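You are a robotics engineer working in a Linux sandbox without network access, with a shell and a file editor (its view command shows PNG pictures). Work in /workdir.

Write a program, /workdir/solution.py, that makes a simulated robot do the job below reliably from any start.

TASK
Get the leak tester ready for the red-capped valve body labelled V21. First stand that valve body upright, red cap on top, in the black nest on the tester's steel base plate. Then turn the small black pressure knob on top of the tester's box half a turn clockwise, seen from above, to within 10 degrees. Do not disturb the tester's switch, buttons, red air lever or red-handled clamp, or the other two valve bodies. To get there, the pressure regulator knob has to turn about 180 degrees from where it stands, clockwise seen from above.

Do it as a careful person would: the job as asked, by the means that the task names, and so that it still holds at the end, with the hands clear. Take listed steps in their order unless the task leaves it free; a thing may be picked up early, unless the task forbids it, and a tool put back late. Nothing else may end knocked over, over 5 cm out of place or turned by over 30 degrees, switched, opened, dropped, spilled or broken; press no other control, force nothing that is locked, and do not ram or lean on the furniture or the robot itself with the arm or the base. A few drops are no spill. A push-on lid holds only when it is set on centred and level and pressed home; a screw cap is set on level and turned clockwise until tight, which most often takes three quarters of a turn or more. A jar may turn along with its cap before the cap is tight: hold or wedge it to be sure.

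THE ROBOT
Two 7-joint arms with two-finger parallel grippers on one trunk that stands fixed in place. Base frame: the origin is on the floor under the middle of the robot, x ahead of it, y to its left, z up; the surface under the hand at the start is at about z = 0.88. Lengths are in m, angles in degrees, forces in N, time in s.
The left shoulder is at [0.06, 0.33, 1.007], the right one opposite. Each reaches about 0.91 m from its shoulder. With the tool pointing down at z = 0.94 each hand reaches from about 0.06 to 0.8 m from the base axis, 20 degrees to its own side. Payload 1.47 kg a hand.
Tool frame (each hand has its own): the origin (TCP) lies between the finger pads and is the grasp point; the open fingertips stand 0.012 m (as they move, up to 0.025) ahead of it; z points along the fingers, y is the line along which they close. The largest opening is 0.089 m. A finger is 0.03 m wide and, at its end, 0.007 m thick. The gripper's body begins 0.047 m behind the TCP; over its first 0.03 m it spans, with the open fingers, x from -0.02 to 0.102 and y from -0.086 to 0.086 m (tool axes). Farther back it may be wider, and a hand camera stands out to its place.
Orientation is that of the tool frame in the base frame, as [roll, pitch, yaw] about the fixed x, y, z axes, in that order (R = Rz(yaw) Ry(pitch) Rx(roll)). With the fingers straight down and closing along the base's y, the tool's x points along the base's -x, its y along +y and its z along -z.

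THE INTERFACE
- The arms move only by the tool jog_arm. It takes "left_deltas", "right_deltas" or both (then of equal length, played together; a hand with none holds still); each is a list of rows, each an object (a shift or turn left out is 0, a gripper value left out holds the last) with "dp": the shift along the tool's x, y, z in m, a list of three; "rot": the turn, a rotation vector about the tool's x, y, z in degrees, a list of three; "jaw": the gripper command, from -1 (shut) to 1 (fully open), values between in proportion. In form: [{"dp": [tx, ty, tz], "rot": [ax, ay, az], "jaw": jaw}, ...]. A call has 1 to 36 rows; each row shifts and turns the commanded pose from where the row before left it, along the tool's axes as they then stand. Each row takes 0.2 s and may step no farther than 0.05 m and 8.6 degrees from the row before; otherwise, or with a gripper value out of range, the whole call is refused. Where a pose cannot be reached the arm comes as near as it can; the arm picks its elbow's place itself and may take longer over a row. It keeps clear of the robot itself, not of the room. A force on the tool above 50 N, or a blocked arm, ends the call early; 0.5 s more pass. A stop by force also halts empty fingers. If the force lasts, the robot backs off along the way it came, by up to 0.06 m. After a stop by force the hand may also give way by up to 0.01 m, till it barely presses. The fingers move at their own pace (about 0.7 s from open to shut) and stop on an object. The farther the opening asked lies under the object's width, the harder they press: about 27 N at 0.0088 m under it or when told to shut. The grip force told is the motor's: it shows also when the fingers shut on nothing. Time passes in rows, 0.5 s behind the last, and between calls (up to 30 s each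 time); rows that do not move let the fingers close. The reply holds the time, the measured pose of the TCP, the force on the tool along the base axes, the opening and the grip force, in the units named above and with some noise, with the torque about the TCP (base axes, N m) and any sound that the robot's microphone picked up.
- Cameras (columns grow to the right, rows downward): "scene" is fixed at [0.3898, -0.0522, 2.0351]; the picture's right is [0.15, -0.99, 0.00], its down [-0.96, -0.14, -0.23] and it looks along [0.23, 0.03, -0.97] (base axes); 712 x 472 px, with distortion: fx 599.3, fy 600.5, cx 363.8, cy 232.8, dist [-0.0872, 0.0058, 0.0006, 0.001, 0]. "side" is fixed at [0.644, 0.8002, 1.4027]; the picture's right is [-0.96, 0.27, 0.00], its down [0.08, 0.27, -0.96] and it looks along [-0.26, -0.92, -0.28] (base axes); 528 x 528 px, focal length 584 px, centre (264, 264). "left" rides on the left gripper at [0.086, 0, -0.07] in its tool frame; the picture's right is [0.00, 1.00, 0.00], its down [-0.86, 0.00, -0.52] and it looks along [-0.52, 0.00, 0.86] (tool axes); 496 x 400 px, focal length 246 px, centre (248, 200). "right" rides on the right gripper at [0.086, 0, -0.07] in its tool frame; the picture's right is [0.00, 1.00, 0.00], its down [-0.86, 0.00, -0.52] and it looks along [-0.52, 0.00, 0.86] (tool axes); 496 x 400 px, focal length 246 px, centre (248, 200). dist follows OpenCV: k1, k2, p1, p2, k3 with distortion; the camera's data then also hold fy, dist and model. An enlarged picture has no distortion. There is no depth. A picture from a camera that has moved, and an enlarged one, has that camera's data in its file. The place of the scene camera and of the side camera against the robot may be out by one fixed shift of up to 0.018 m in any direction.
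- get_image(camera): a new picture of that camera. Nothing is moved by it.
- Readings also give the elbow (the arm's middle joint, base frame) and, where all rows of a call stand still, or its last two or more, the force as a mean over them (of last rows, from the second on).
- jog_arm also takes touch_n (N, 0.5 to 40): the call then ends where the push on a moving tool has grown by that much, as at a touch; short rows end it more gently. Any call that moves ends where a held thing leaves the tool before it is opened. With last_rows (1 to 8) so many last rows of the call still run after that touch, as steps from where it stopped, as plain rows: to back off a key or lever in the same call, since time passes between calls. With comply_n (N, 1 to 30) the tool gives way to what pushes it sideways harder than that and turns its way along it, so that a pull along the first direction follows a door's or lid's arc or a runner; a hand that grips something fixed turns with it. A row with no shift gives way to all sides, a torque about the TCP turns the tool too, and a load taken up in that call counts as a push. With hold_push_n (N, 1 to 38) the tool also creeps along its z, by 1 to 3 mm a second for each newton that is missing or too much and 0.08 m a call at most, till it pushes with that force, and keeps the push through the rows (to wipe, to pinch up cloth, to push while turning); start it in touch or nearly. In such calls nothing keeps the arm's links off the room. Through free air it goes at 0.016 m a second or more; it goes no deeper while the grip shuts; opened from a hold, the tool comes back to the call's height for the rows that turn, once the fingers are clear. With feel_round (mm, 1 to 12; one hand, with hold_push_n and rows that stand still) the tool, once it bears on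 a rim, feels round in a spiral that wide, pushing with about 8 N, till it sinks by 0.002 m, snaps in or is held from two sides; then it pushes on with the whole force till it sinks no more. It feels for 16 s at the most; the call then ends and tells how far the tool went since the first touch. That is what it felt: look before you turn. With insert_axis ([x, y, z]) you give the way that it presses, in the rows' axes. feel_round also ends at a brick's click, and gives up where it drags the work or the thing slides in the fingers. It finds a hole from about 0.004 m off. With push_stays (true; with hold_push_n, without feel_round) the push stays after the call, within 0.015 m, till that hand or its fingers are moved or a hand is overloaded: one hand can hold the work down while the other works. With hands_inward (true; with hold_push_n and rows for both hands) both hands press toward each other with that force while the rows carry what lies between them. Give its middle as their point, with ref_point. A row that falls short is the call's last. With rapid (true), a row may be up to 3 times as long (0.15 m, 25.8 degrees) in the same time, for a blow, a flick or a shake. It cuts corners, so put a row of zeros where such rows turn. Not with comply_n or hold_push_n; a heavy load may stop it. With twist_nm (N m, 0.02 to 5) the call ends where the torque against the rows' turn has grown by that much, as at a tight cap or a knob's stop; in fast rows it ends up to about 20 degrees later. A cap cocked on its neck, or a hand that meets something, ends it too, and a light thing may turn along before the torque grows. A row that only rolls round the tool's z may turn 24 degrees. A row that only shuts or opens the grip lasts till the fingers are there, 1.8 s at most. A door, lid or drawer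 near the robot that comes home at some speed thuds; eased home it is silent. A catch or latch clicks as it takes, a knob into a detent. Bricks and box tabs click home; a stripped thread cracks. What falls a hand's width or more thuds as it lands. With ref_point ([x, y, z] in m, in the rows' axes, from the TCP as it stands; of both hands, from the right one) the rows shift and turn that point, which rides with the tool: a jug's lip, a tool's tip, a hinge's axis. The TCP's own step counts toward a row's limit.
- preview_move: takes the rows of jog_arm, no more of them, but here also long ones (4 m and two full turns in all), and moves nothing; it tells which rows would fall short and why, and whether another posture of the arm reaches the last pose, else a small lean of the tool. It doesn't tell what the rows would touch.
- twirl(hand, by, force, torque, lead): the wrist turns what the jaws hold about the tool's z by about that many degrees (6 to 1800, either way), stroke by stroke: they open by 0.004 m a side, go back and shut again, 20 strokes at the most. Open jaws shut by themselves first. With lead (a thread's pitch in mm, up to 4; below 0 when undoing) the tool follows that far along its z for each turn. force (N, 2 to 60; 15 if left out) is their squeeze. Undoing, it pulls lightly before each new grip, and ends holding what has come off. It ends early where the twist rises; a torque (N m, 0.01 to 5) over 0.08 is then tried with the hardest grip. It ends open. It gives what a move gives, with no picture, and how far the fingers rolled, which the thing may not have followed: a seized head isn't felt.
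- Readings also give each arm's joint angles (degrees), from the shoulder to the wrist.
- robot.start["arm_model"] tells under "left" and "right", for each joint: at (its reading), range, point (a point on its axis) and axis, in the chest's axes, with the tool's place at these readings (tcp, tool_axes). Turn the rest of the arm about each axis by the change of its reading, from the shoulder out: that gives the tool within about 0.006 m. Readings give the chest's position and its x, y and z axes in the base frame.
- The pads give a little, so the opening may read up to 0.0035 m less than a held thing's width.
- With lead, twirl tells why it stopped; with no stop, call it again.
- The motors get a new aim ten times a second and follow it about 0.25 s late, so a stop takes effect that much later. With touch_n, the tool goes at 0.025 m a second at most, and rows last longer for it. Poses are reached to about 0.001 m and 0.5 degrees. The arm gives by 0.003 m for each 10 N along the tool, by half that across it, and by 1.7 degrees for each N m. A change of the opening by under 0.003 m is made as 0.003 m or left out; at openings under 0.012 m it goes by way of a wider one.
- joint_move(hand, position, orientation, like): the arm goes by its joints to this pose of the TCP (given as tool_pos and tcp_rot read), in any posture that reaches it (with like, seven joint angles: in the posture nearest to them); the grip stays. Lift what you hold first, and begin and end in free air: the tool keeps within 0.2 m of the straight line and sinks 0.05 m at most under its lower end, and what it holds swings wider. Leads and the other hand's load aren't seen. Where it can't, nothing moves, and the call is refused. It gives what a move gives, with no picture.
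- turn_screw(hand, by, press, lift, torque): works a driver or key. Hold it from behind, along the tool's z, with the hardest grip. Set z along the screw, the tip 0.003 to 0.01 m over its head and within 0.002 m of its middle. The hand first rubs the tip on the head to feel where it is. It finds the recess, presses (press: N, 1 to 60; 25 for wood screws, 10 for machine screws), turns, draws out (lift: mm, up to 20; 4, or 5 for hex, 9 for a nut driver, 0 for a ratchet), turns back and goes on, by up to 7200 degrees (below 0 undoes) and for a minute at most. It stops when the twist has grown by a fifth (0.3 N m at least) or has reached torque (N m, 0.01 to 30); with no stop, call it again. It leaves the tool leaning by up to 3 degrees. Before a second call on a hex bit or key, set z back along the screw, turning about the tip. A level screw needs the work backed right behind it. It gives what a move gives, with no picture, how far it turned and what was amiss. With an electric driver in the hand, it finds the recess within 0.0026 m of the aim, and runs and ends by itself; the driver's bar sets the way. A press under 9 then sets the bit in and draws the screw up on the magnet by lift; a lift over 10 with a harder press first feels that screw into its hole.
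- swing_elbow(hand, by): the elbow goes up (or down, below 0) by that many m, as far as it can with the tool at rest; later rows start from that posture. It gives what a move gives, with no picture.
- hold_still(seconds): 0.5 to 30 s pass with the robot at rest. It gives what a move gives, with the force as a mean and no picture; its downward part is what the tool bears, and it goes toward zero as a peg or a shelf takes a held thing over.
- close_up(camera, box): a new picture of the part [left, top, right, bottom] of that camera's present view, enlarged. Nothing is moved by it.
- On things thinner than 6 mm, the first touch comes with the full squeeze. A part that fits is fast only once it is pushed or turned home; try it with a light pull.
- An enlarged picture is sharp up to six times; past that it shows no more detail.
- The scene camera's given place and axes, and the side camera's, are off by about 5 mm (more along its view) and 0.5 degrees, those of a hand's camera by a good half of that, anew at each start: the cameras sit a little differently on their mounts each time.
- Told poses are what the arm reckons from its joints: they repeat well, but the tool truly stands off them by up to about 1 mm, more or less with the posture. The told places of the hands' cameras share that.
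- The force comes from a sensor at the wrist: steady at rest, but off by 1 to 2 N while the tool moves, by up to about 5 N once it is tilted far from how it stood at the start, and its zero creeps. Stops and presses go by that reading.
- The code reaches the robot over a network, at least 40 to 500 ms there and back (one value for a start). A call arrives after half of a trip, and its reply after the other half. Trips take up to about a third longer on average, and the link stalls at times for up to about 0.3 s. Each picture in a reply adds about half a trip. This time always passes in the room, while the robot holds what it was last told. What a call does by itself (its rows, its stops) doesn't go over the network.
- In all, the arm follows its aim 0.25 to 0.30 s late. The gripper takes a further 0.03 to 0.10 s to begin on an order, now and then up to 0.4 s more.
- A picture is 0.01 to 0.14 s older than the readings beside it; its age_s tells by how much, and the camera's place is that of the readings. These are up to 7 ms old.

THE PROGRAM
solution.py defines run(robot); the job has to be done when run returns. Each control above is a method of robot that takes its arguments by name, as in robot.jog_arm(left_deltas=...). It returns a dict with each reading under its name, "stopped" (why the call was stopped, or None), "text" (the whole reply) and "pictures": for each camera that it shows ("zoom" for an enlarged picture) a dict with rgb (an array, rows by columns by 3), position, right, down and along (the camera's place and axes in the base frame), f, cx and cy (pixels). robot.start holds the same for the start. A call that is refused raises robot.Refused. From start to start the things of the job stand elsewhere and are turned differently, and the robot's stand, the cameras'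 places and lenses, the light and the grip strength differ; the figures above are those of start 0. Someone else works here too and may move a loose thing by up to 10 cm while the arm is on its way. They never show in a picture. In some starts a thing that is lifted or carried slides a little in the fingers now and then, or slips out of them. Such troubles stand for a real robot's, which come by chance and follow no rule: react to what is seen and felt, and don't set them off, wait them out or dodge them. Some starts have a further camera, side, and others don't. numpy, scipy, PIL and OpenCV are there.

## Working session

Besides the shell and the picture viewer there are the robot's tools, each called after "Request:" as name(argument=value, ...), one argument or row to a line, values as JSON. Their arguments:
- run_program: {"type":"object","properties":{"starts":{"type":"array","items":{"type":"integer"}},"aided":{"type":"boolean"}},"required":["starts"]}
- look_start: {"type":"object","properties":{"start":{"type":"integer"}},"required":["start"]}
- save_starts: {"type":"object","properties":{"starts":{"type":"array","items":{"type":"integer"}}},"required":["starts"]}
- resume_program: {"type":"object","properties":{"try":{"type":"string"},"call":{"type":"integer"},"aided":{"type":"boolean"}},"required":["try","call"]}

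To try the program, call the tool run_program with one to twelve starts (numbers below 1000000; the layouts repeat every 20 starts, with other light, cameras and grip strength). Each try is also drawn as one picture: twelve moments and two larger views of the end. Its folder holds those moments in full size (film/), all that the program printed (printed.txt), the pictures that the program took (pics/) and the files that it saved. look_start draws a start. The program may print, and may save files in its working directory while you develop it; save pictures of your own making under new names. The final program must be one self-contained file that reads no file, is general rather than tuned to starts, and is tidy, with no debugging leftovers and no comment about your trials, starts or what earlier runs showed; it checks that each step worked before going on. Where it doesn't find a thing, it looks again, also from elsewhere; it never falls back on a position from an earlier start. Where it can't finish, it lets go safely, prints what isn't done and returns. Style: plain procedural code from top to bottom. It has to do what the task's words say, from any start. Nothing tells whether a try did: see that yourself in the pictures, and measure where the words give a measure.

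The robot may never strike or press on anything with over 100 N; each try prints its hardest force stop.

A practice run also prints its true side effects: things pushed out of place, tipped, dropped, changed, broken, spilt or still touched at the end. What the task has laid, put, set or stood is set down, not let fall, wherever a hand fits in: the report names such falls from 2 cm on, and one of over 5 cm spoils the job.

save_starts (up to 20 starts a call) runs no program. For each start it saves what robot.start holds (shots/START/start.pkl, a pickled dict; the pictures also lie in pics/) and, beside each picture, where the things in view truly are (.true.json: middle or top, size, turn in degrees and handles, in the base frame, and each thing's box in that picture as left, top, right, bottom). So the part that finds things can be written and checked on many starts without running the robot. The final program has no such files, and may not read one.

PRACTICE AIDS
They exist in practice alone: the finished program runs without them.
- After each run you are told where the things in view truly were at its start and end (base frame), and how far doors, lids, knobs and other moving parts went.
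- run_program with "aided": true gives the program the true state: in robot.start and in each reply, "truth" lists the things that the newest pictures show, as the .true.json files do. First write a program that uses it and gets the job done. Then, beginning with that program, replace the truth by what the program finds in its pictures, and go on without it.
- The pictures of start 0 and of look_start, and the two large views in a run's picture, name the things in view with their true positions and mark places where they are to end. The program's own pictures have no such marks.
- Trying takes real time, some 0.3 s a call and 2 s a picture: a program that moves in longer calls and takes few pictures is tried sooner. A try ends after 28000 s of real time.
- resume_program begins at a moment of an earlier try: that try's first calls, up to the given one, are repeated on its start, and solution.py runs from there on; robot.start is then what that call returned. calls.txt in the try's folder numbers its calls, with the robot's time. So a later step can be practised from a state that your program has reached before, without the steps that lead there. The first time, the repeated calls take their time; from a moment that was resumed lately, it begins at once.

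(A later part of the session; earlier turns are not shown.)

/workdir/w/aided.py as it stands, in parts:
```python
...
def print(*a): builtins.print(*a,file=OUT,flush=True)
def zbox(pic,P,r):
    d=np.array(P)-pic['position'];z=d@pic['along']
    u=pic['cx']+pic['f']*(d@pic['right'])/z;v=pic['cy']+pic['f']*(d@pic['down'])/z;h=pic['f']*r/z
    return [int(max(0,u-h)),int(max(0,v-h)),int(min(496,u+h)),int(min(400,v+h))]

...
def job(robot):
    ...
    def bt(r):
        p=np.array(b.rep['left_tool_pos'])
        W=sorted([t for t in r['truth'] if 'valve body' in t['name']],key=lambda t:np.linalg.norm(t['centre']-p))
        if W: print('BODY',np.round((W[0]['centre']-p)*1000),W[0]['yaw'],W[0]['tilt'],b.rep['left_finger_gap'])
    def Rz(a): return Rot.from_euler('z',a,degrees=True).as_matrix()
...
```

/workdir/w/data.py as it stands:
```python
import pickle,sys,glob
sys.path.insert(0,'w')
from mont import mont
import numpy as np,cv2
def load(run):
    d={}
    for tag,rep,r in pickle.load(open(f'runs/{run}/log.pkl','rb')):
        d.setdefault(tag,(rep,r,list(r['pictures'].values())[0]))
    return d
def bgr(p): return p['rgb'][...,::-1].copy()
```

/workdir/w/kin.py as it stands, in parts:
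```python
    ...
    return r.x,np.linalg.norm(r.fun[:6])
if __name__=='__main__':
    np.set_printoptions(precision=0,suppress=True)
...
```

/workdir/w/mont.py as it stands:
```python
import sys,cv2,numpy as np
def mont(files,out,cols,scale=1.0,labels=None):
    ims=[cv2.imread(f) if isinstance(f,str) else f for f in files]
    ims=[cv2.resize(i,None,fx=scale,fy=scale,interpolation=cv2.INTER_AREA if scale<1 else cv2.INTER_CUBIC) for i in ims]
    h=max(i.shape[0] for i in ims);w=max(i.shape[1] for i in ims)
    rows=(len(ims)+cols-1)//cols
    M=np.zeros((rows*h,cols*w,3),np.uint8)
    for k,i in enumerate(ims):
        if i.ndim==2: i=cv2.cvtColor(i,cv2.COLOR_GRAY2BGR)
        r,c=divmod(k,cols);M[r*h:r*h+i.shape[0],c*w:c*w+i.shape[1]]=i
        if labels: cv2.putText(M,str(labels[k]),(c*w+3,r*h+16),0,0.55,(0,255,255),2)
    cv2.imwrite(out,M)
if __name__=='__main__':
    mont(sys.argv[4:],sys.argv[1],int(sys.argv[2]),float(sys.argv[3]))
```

View /workdir/w/m.png

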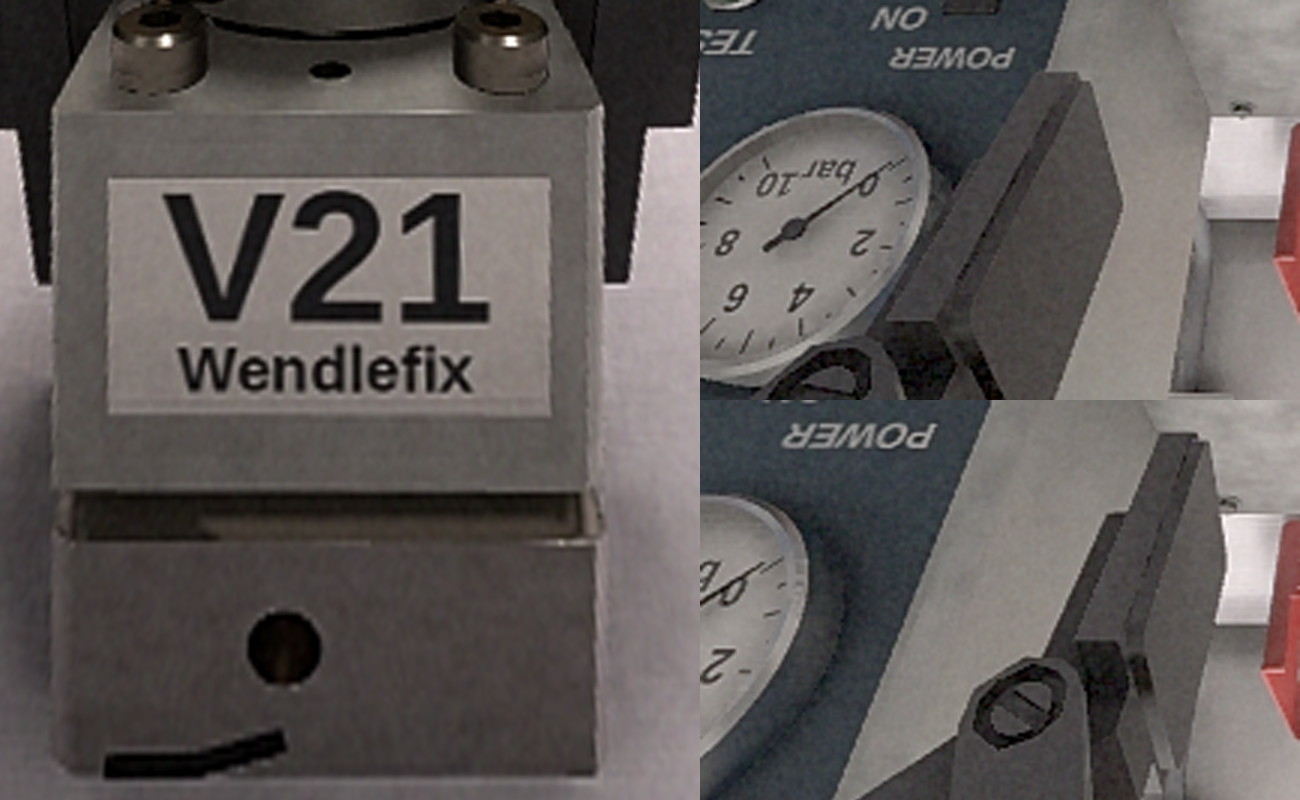

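```bash
cd /workdir; cat > w/core.py <<'E'
import cv2
import numpy as np
from scipy.optimize import least_squares
from scipy.spatial.transform import Rotation

def frame(position=(0, 0, 0), yaw=0.0, pitch=0.0, roll=0.0):
    T = np.eye(4)
    T[:3, :3] = Rotation.from_euler("xyz", [roll, pitch, yaw], degrees=True).as_matrix()
    T[:3, 3] = position
    return T

def carry(T, points):
    return np.asarray(points, float) @ T[:3, :3].T + T[:3, 3]

def project(pic, points):
    d = np.asarray(points) - pic["position"]
    depth = np.maximum(d @ pic["along"], 1e-3)
    x, y = d @ pic["right"] / depth, d @ pic["down"] / depth
    return np.stack([pic["cx"] + pic["f"] * x - 0.5, pic["cy"] + pic["f"] * y - 0.5], -1)

def sample(image, pixels):
    pixels = pixels.astype(np.float32)
    return cv2.remap(image, pixels[..., 0], pixels[..., 1], cv2.INTER_LINEAR, borderMode=cv2.BORDER_REPLICATE)

def prepare(pic):
    rgb = pic["rgb"].astype(np.float32)
    grey = rgb.mean(2)
    red = 2*(rgb[..., 0] - rgb[..., 1:].max(2)) / (grey + 30) * 50
    return dict(pic, grey=grey, red=red)

def edges(path, sign=1, pieces=None, piece=0.004):
    out = []
    for a, b in zip(path[:-1], path[1:]):
        a, b = np.array(a, float), np.array(b, float)
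        n = pieces or max(1, round(np.linalg.norm(b - a) / piece))
        out += [np.r_[a + (b - a) * i / n, a + (b - a) * (i + 1) / n, sign] for i in range(n)]
    return np.array(out)

def match(pic, A, B, sign, channel, reach):
    """sign +1: brighter on the right of A->B as seen in the picture; 0 either"""
    a, b = project(pic, A), project(pic, B)
    t = b - a
    n = np.stack([-t[:, 1], t[:, 0]], 1) / np.maximum(np.linalg.norm(t, axis=1), 1e-6)[:, None]
    scale = pic["f"] / np.mean((A - pic["position"]) @ pic["along"])
    r = max(3, int(reach * scale))
    off = np.arange(-r - 3, r + 4)
    along = np.linspace(0.1, 0.9, 9)
    px = a[:, None, None] + t[:, None, None] * along[None, :, None, None] + n[:, None, None] * off[None, None, :, None]
    prof = np.where((channel == 1)[:, None], *(sample(pic[c], px.reshape(len(a), -1, 2)).reshape(px.shape[:3]).mean(1) for c in ("red", "grey")))
    g = (prof[:, 4:] + 1.5 * prof[:, 3:-1] - 1.5 * prof[:, 1:-3] - prof[:, :-4]) / 2.5
    g = np.where(sign[:, None] == 0, abs(g), g * sign[:, None])
    off = off[2:-2]
    peak = (g[:, 1:-1] >= g[:, :-2]) & (g[:, 1:-1] > g[:, 2:])
    k = np.argmax(np.sqrt(np.maximum(g[:, 1:-1], 0)) * peak * np.exp(-(off[1:-1] / r) ** 2), 1) + 1
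    i = np.arange(len(a))
    lo, mid, hi = g[i, k - 1], g[i, k], g[i, k + 1]
    shift = off[k] + np.clip((hi - lo) / np.maximum(2 * (2 * mid - lo - hi), 1e-6), -0.5, 0.5)
    target = (a + b) / 2 + n * shift[:, None]
    h, w = pic["grey"].shape
    inside = (target > 3).all(1) & (target < [w - 4, h - 4]).all(1)
    weight = np.clip((mid - 1.5) / 8, 0, 1) * peak[i, k - 1] * inside
    return target, n, weight, inside
E
cat > w/ba.py <<'E'
import sys;sys.path.insert(0,'w')
from data import *
from core import *
from scipy.sparse import lil_matrix
np.set_printoptions(precision=2,suppress=True,linewidth=170)
D0=dict(nL=43.5,nW=32,nH=8,nB=-12,nLb=43.5,pL=31.5,pW=20,nlw=28,nlt=5,nlb=-8,nlx=43.7,
 bx=30,bw=18.3,bt=44,bb=0,bg=18.8,lw=15,lt=40,lb=24,lx=30.2,cr=10.2,ct=76,cx=0,tx=0,tz=0,
 fn=15,ff=15,ft=12,fi=0,fo=7,fs=0,fpt=12,kr=17.5,kt=26,kR=20,kb=3)
names=list(D0)
def ring(r,z,a0,a1,n,c=(0,0)):
    a=np.linspace(a0,a1,n+1);return np.c_[c[0]+r*np.cos(a),c[1]+r*np.sin(a),np.full(n+1,z)]
def E(path,sign,pieces,ch=0):
    e=edges(path,sign,pieces);return np.c_[e,np.full(len(e),ch)]
def nest(d,eye):
    L,W,H=d['nL'],d['nW'],d['nH'];Lb=d['nLb']
    o=[E([(-L+3,W,H),(Lb-3,W,H)],-1,10) if abs(eye[1])<W or eye[1]<0 else np.zeros((0,8)),
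       E([(Lb-3,-W,H),(-L+3,-W,H)],-1,10) if abs(eye[1])<W or eye[1]>0 else np.zeros((0,8)),
       E([(Lb,W-3,H),(Lb,-W+3,H)],-1,8),E([(-L,-W+3,d['nB']),(-L,W-3,d['nB'])],-1,8),
       E([(-d['nlx'],d['nlw'],d['nlt']),(-d['nlx'],-d['nlw'],d['nlt']),],1,8),E([(-d['nlx'],-d['nlw'],d['nlb']),(-d['nlx'],d['nlw'],d['nlb']),],1,8),
       E([(-d['nlx'],-d['nlw'],d['nlt']),(-d['nlx'],-d['nlw'],d['nlb'])],1,2),E([(-d['nlx'],d['nlw'],d['nlb']),(-d['nlx'],d['nlw'],d['nlt'])],1,2),
       E([(d['pL'],d['pW']-2,H),(d['pL'],-d['pW']+2,H)],-1,5),E([(-d['pL'],-d['pW']+2,H),(-d['pL'],d['pW']-2,H)],0,5)]
    return np.vstack(o)
def body(d,eye):
    x=-d['lx'];lw,lt,lb=d['lw'],d['lt'],d['lb'];bx=-d['bx']
    o=[E([(x,lw,lt),(x,-lw,lt)],1,6),E([(x,-lw,lt),(x,-lw,lb)],1,4),E([(x,-lw,lb),(x,lw,lb)],1,6),E([(x,lw,lb),(x,lw,lt)],1,4),
       E([(bx,17,d['bt']),(bx,-17,d['bt'])],0,6),E([(bx,17,d['bg']),(bx,-17,d['bg'])],-1,6),E([(bx,2,d['bb']),(bx,-17,d['bb'])],0,4)]
    def tp(u,v): return np.array([x,-(u-329)/14.8+d['tx'],32-(v-296)/14.8+d['tz']])
    for a,b in [((180,205),(210,290)),((235,290),(264,205)),((322,311),(378,311)),((447,235),(447,298))]:
        a,b=tp(*a),tp(*b);n=np.cross([1,0,0],b-a);n=n/np.linalg.norm(n)*0.8
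        o+=[E([a+n,b+n],1,2),E([a-n,b-n],-1,2)]
    c=(d['cx'],0);az=np.arctan2(eye[1],eye[0]);r=d['cr'];h=np.arccos(10.2/np.hypot(*eye[:2]))
    for s in (1,-1):
        p=np.array(c)+r*np.array([np.cos(az+s*h),np.sin(az+s*h)])
        o.append(E([(*p,64),(*p,74)],-s,4,1))
    o.append(E(ring(r-0.3,d['ct'],az+np.pi-1.3,az+np.pi+1.3,8,c),-1,1,1))
    return np.vstack(o)
def fingers(d,gap):
    ext=np.sqrt(55**2-(gap/2-9.0)**2)-42.0
    o=[]
    for s in (1,-1):
        y=gap/2+d['fi'];t=d['ft']+ext;pt=d['fpt']+ext
        o+=[E([(11,s*y,pt),(-11,s*y,pt)],-s,5),E([(-d['ff'],s*y,pt-4),(-d['ff'],s*y,pt-30)],-s,6),
            E([(d['fn'],s*(y+d['fo']+d['fs']),t-20),(d['fn'],s*(y+d['fo']),t-2)],-s,4),E([(d['fn'],s*(y+6.5),t),(d['fn'],s*(y+2.5),t)],-s,1)]
    return np.vstack(o)
def knob(d,eye):
    az=np.arctan2(eye[1],eye[0])
    return np.vstack([E(ring(d['kr'],d['kt'],az+np.pi-1.0,az+np.pi+1.0,10),1,1),E(ring(d['kR'],d['kb'],az-1.2,az+1.2,12),1,1)])
def toolof(p):
    C=np.c_[p['right'],p['down'],p['along']];M=np.array([[0,1,0],[-.8557,0,-.5174],[-.5174,0,.8557]]).T
    U,_,V=np.linalg.svd(C@M.T);T=np.eye(4);T[:3,:3]=U@V;T[:3,3]=p['position']-T[:3,:3]@[.086,0,-.07];return T
def corr(p,c):
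    R=p['T'][:3,:3];Q=R@Rotation.from_rotvec(np.radians(c[3:])).as_matrix()@R.T
    return dict(p,position=p['position']+R@c[:3]/1000,right=Q@p['right'],down=Q@p['down'],along=Q@p['along'])
runs=['005_start13','005_start1','005_start2','005_start4','005_start6','005_start16']
obs=[]
for ri,r in enumerate(runs):
    a=load(r);T=a['start'][0]['truth']
    N=[t['top'] for t in T if 'nest' in t['name']][0];K=[t['pivot'] for t in T if 'knob' in t['name']][0]
    V=sorted(t['centre'] for t in T if 'valve body' in t['name'])[0]
    def add(tag,kind,F,hand):
        p=prepare(a[tag][2]);p['T']=toolof(p);obs.append(dict(ri=ri,tag=tag,kind=kind,F=F,hand=hand,pic=p,gap=a[tag][0][('left','right')[hand]+'_finger_gap']*1000))
    for t in ('nest_hi_z','nest_lo_z','nest_obl_z'):
        if r!='005_start16' or t!='nest_obl_z': add(t,'nest',frame(N),0)
    for t in ('v_hi_z','v_lo_z','v_at'): add(t,'body',frame([V[0]+.0005,V[1],.88],4),0)
    for t in ('v_hi','v_lo','survey'): add(t,'fing',None,0)
    for t in ('k_hi','k_far','k_lo'): add(t,'fing',None,1)
    for t in ('k_hi_z','k_lo_z','k_end','k_open'): add(t,'knob',frame(K),1)
nd=len(names);NP=20
x=np.r_[[D0[k] for k in names],np.zeros(NP*len(runs))]
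def geom(o,x,eye=None):
    d=dict(zip(names,x[:nd]));y=x[nd+NP*o['ri']:][:NP];p=corr(o['pic'],y[6*o['hand']:][:6])
    if o['kind']=='fing': F=p['T'];e=fingers(d,o['gap'])
    else:
        s={'nest':[y[12],y[13],y[14]],'body':[y[15],y[16],0],'knob':[y[18],y[19],0]}[o['kind']]
        F=o['F']@frame(np.array(s)/1000,y[17] if o['kind']=='body' else 0)
        e=globals()[o['kind']](d,carry(np.linalg.inv(o['F']),o['pic']['position'])*1000)
    return p,carry(F,e[:,:3]/1000),carry(F,e[:,3:6]/1000),e[:,6],e[:,7]
sig=np.r_[np.full(nd,2.),np.tile([2,2,2,.2,.2,.2]*2+[.5,.5,.5,.6,.6,.4,.5,.5],len(runs))];x0=x.copy()
def draw(o,x,M=None):
    p,A,B,s,c=geom(o,x);im=cv2.resize(bgr(p),None,fx=1,fy=1)
    for a,b in zip(project(p,A),project(p,B)): cv2.line(im,tuple((a*16).astype(int)),tuple(((a+(b-a)*.7)*16).astype(int)),(0,255,0),1,cv2.LINE_AA,4)
    if M is not None:
        for t,w in zip(M[0],M[2]):
            if w>0.2: cv2.circle(im,tuple((t*16).astype(int)),20,(255,0,255),-1,cv2.LINE_AA,4)
    return im
if __name__=='__main__':
  for reach in (.004,.003,.0015,.001,.0008):
    M=[match(*geom(o,x),reach) for o in obs]
    def one(o,m,x):
        p,A,B,s,c=geom(o,x);return ((project(p,(A+B)/2)-m[0])*m[1]).sum(1)*m[2]
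    for it in range(3):
        H=np.diag(1/sig**2);g=(x-x0)/sig**2;allr=[]
        for o,m in zip(obs,M):
            r=one(o,m,x);w=1/(1+(r/(reach*700))**2)/ (1.0**2) *0.3;allr.append(r[m[2]>.5])
            pre={'nest':'np','body':'blct','fing':'f','knob':'k'}[o['kind']]
            idx=[i for i,n in enumerate(names) if n[0] in pre]+list(range(nd+NP*o['ri'],nd+NP*o['ri']+NP))
            J=np.array([(one(o,m,x+np.eye(len(x))[i]*.01)-r)/.01 for i in idx]).T
            H[np.ix_(idx,idx)]+=J.T@(J*w[:,None]);g[idx]+=J.T@(w*r)
        x=x-np.linalg.solve(H,g)
    print(reach,np.median(abs(np.concatenate(allr))))
  sd=np.sqrt(np.diag(np.linalg.inv(H)))
  print({n:(round(float(v),2),round(float(s),1)) for n,v,s in zip(names,x,sd)})
  print(x[nd:].reshape(-1,NP))
  np.save('w/ba.npy',x)
  sel=[i for i,o in enumerate(obs) if o['ri']==2 and (o['tag'],o['kind']) in [('nest_lo_z','nest'),('nest_obl_z','nest'),('v_lo_z','body'),('v_at','body'),('v_lo','fing'),('k_lo_z','knob')]]
  mont([draw(obs[i],x,M[i]) for i in sel],'w/m.png',3,1.0)
E
time python3 w/ba.py
```

```text
0.004 1.1815600114156952
0.003 0.6195807245646157
0.0015 0.34904840680665405
0.001 0.2911265176000909
0.0008 0.27615245545046363
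{'nL': (43.16, 0.4), 'nW': (31.89, 0.1), 'nH': (8.71, 0.4), 'nB': (-11.59, 0.6), 'nLb': (43.92, 0.2), 'pL': (32.15, 0.1), 'pW': (20.0, 2.0), 'nlw': (29.09, 0.1), 'nlt': (5.16, 0.4), 'nlb': (-7.05, 0.4), 'nlx': (43.86, 0.2), 'bx': (29.88, 0.4), 'bw': (18.3, 2.0), 'bt': (44.56, 0.4), 'bb': (-0.79, 0.5), 'bg': (18.78, 0.4), 'lw': (14.99, 0.1), 'lt': (40.14, 0.4), 'lb': (24.04, 0.4), 'lx': (30.01, 0.4), 'cr': (10.6, 0.1), 'ct': (76.4, 0.4), 'cx': (-0.09, 0.5), 'tx': (0.01, 0.1), 'tz': (-0.02, 0.4), 'fn': (15.9, 1.1), 'ff': (16.48, 1.3), 'ft': (11.89, 1.3), 'fi': (-1.27, 0.5), 'fo': (9.18, 0.9), 'fs': (0.92, 0.6), 'fpt': (11.92, 1.1), 'kr': (17.52, 0.2), 'kt': (23.53, 1.0), 'kR': (20.9, 0.0), 'kb': (3.23, 1.1)}
[[ 0.92 -1.18 -1.16  0.06 -0.13  0.02  2.01 -3.26 -0.01  0.05  0.12  0.13  0.05  1.    0.01 -0.06  0.6  -0.02  0.39 -0.88]
 [ 0.63  0.9  -2.13 -0.06 -0.06  0.27  2.59  0.1  -4.54  0.06  0.03  0.   -0.22 -0.24 -0.19  0.08 -0.22  0.08  0.48 -0.8 ]
 [ 1.33 -1.33  2.19  0.14 -0.15  0.11  1.77 -0.71  1.06  0.1   0.01 -0.01  0.29 -0.15 -0.44  0.39 -0.42 -0.02 -0.29  0.19]
 [ 2.14  0.69 -1.01  0.2   0.11 -0.08 -0.53  2.19  0.78  0.03  0.06 -0.04  0.24  0.09  0.88 -0.8   0.1  -0.13  0.16 -0.22]
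 [-0.03 -0.59 -1.17 -0.01 -0.05  0.02 -1.42 -1.33 -0.34  0.11 -0.11 -0.02 -0.19 -0.23 -0.13  0.28 -0.28  0.    0.25 -0.21]
 [-0.72  0.51  2.12  0.16  0.1  -0.01 -3.79  0.66  3.99  0.02 -0.03 -0.04 -0.35 -0.1   0.01  0.13  0.24 -0.12 -0.2   0.3 ]]
real	0m24.733s
user	0m24.614s
sys	0m0.320s
```

View /workdir/w/m.png

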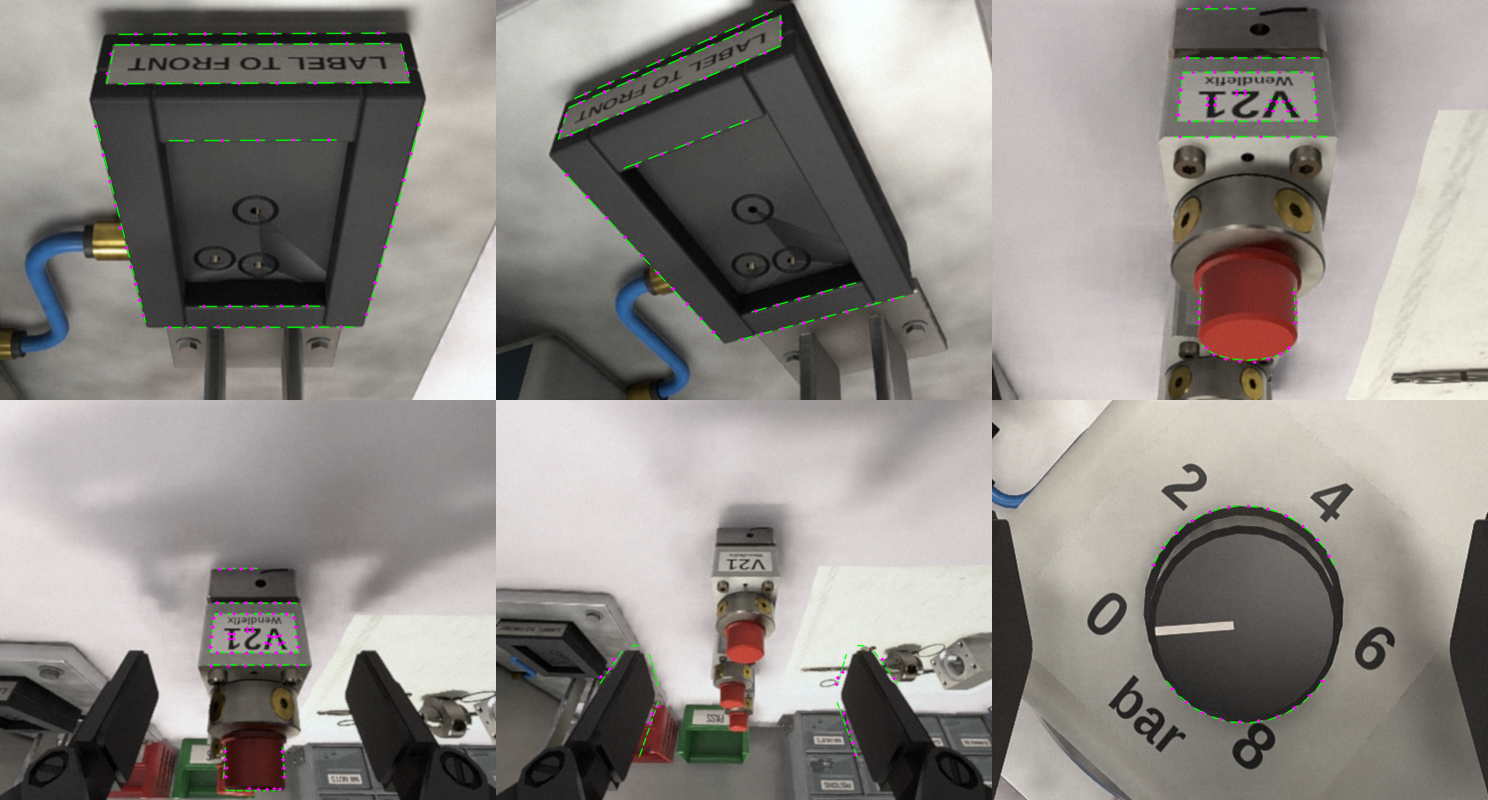

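```bash
cd /workdir; python3 - <<'E'
s=open('w/ba.py').read()
i=s.index('def fingers');j=s.index('def knob')
s=s[:i]+s[i:j].replace('],-s,','],s,')+s[j:]
s=s.replace("[('nest_lo_z','nest'),('nest_obl_z','nest'),('v_lo_z','body'),('v_at','body'),('v_lo','fing'),('k_lo_z','knob')]","[('v_lo','fing'),('k_lo','fing')]").replace("o['ri']==2 and","o['ri'] in (2,5) and").replace("[draw(obs[i],x,M[i]) for i in sel],'w/m.png',3,1.0","[draw(obs[i],x,M[i])[220:380,80:420] for i in sel],'w/m.png',2,2.0")
open('w/ba.py','w').write(s)
E
python3 w/ba.py
```

```text
0.004 0.9552257120475919
0.003 0.44906849375528907
0.0015 0.2892787662788558
0.001 0.25592568747926603
0.0008 0.24688841438568004
{'nL': (43.03, 0.4), 'nW': (31.82, 0.1), 'nH': (8.52, 0.3), 'nB': (-11.81, 0.6), 'nLb': (43.85, 0.2), 'pL': (32.06, 0.1), 'pW': (20.0, 2.0), 'nlw': (29.05, 0.1), 'nlt': (4.94, 0.4), 'nlb': (-7.25, 0.4), 'nlx': (43.75, 0.2), 'bx': (29.99, 0.4), 'bw': (18.3, 2.0), 'bt': (44.52, 0.3), 'bb': (-0.88, 0.4), 'bg': (18.75, 0.3), 'lw': (14.97, 0.1), 'lt': (40.07, 0.3), 'lb': (23.97, 0.3), 'lx': (30.07, 0.4), 'cr': (10.59, 0.1), 'ct': (76.22, 0.3), 'cx': (-0.03, 0.4), 'tx': (0.01, 0.1), 'tz': (-0.08, 0.3), 'fn': (15.15, 0.8), 'ff': (15.29, 0.7), 'ft': (10.0, 1.0), 'fi': (0.19, 0.3), 'fo': (6.63, 0.6), 'fs': (0.9, 0.2), 'fpt': (11.05, 0.6), 'kr': (17.54, 0.2), 'kt': (23.19, 1.0), 'kR': (20.93, 0.0), 'kb': (3.05, 1.0)}
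[[ 0.9  -1.05 -1.12  0.07 -0.12  0.    2.28 -3.17  0.    0.05  0.04  0.14 -0.08  1.1   0.23  0.04  0.7  -0.03  0.37 -0.96]
 [ 0.25  1.26 -1.91 -0.03 -0.03  0.23  2.28  0.72 -4.29  0.11  0.06  0.04 -0.01  0.05 -0.02  0.46  0.08  0.08  0.59 -1.11]
 [ 0.69 -1.39  2.85  0.14 -0.09  0.13  2.28 -0.82  1.22  0.06 -0.12 -0.    0.61 -0.25 -0.43  0.78 -0.49 -0.01 -0.22  0.23]
 [ 2.8   0.33  0.42  0.19  0.05 -0.06 -0.41  2.22  1.3   0.05  0.02 -0.04 -0.18 -0.23  0.   -0.72 -0.25 -0.13  0.4  -0.1 ]
 [-0.13 -0.6  -1.08 -0.01 -0.03  0.01 -0.69 -1.01 -5.    0.1   0.13  0.06 -0.3  -0.24  0.11  0.41 -0.28  0.02  0.27 -0.58]
 [ 0.85  0.28  2.37  0.13 -0.04  0.03 -4.12  0.56  4.06 -0.   -0.03 -0.05  0.11 -0.34  0.19 -0.96 -0.01 -0.13 -0.4   0.23]]
```

View /workdir/w/m.png

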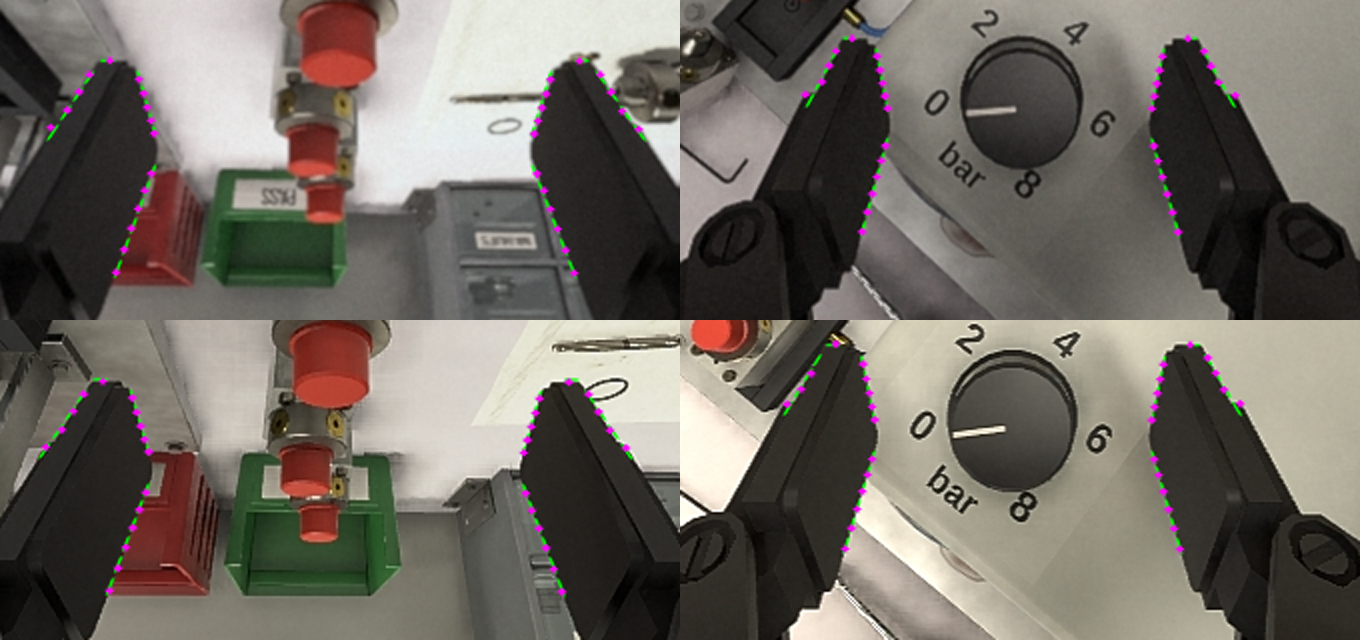

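```bash
cd /workdir; python3 - <<'E'
import sys;sys.path.insert(0,'w')
from data import *
from ba import toolof
np.set_printoptions(precision=2,suppress=True)
a=load('005_start16')
print(a['v_lo'][1].keys(), a['v_lo'][1]['text'][:200]); print(a['v_lo_z'][1].keys())
for k in 'nest_hi nest_lo v_hi v_lo held0 held3'.split():
    rep=a[k][0];print(k,rep['t'],(toolof(a[k][2])[:3,3]-rep['left_tool_pos'])*1000,(toolof(a[k+'_z'][2])[:3,3]-rep['left_tool_pos'])*1000)
for r in ('005_start16','005_start1','005_start4'):
  a=load(r)
  for k in 'held3 placed open'.split(): print(k,a[k][0]['left_tool_pos'],a[k][0]['left_wrist_force'],a[k][0]['left_finger_force'])
print(a['k_far'][0]['text'])
E
```

```text
dict_keys(['stopped', 'text', 'taken', 'truth', 'pictures']) taken
dict_keys(['stopped', 'text', '2.58 times; it has an f, cx and cy of its own', 'truth', 'pictures'])
nest_hi 3.7 [ 0.44 -0.14 -0.  ] [ 0.47 -0.05  0.17]
nest_lo 5.0 [ 0.09 -0.66 -1.18] [ 0.11 -0.77 -2.01]
v_hi 10.0 [ 0.6   0.4  -0.33] [ 0.8   0.17 -0.11]
v_lo 11.4 [ 0.46 -0.1   0.01] [0.57 0.01 0.03]
held0 15.2 [ 0.26 -0.49  0.15] [ 0.25 -0.49  0.13]
held3 20.7 [ 0.37 -0.65 -0.21] [ 0.17 -0.56 -0.13]
held3 [0.6191, -0.0042, 0.9749] [0.4, 0.0, -3.4] 28.2
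placed [0.6197, -0.0056, 0.9502] [0.6, -0.3, -2.5] 28.0
open [0.6189, -0.0052, 0.9504] [0.5, 0.1, -0.5] 0.0
held3 [0.6185, -0.0057, 0.9759] [0.1, -0.2, -4.1] 28.2
placed [0.6195, -0.0062, 0.95] [0.3, -0.6, -2.4] 27.7
open [0.6187, -0.0051, 0.9499] [0.3, -0.4, -0.3] 0.1
held3 [0.6683, -0.0547, 0.9744] [-0.2, -0.2, -3.7] 28.3
placed [0.6698, -0.0545, 0.9493] [-0.1, 0.1, -1.9] 27.6
open [0.6695, -0.0543, 0.9496] [-0.2, 0.2, -0.2] 0.1
t: 37.6
left_tool_pos: [0.4019, 0.2501, 1.1499]
left_tcp_rot: [179.9, 10.1, 179.7]
left_wrist_force: [-0.2, 0.2, 0.0]
left_moment: [-0.03, -0.03, -0.01]
left_finger_gap: 0.0885
left_finger_force: 0.1
left_joint angles: [13.2, -30.6, 1.1, 117.9, -1.9, 83.0, -166.1]
left_elbow: [-0.042, 0.3529, 1.286]
right_tool_pos: [0.4999, -0.2497, 1.2298]
right_tcp_rot: [179.9, -19.9, 10.6]
right_wrist_force: [-0.9, 0.4, 0.2]
right_moment: [-0.03, -0.1, -0.01]
right_finger_gap: 0.0887
right_finger_force: 0.1
right_joint angles: [11.6, -16.5, -0.9, 97.0, -0.4, 79.6, 0.0]
right_elbow: [0.0278, -0.337, 1.3031]
right joints allow a turn about the tool's z of: [180.0, -180.0]
chest position: [-0.0002, 0.0001, 1.0071]
chest axes: [[1.0, 0.0, 0.0001], [0.0, 1.0, 0.0], [-0.0001, 0.0, 1.0]]
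```

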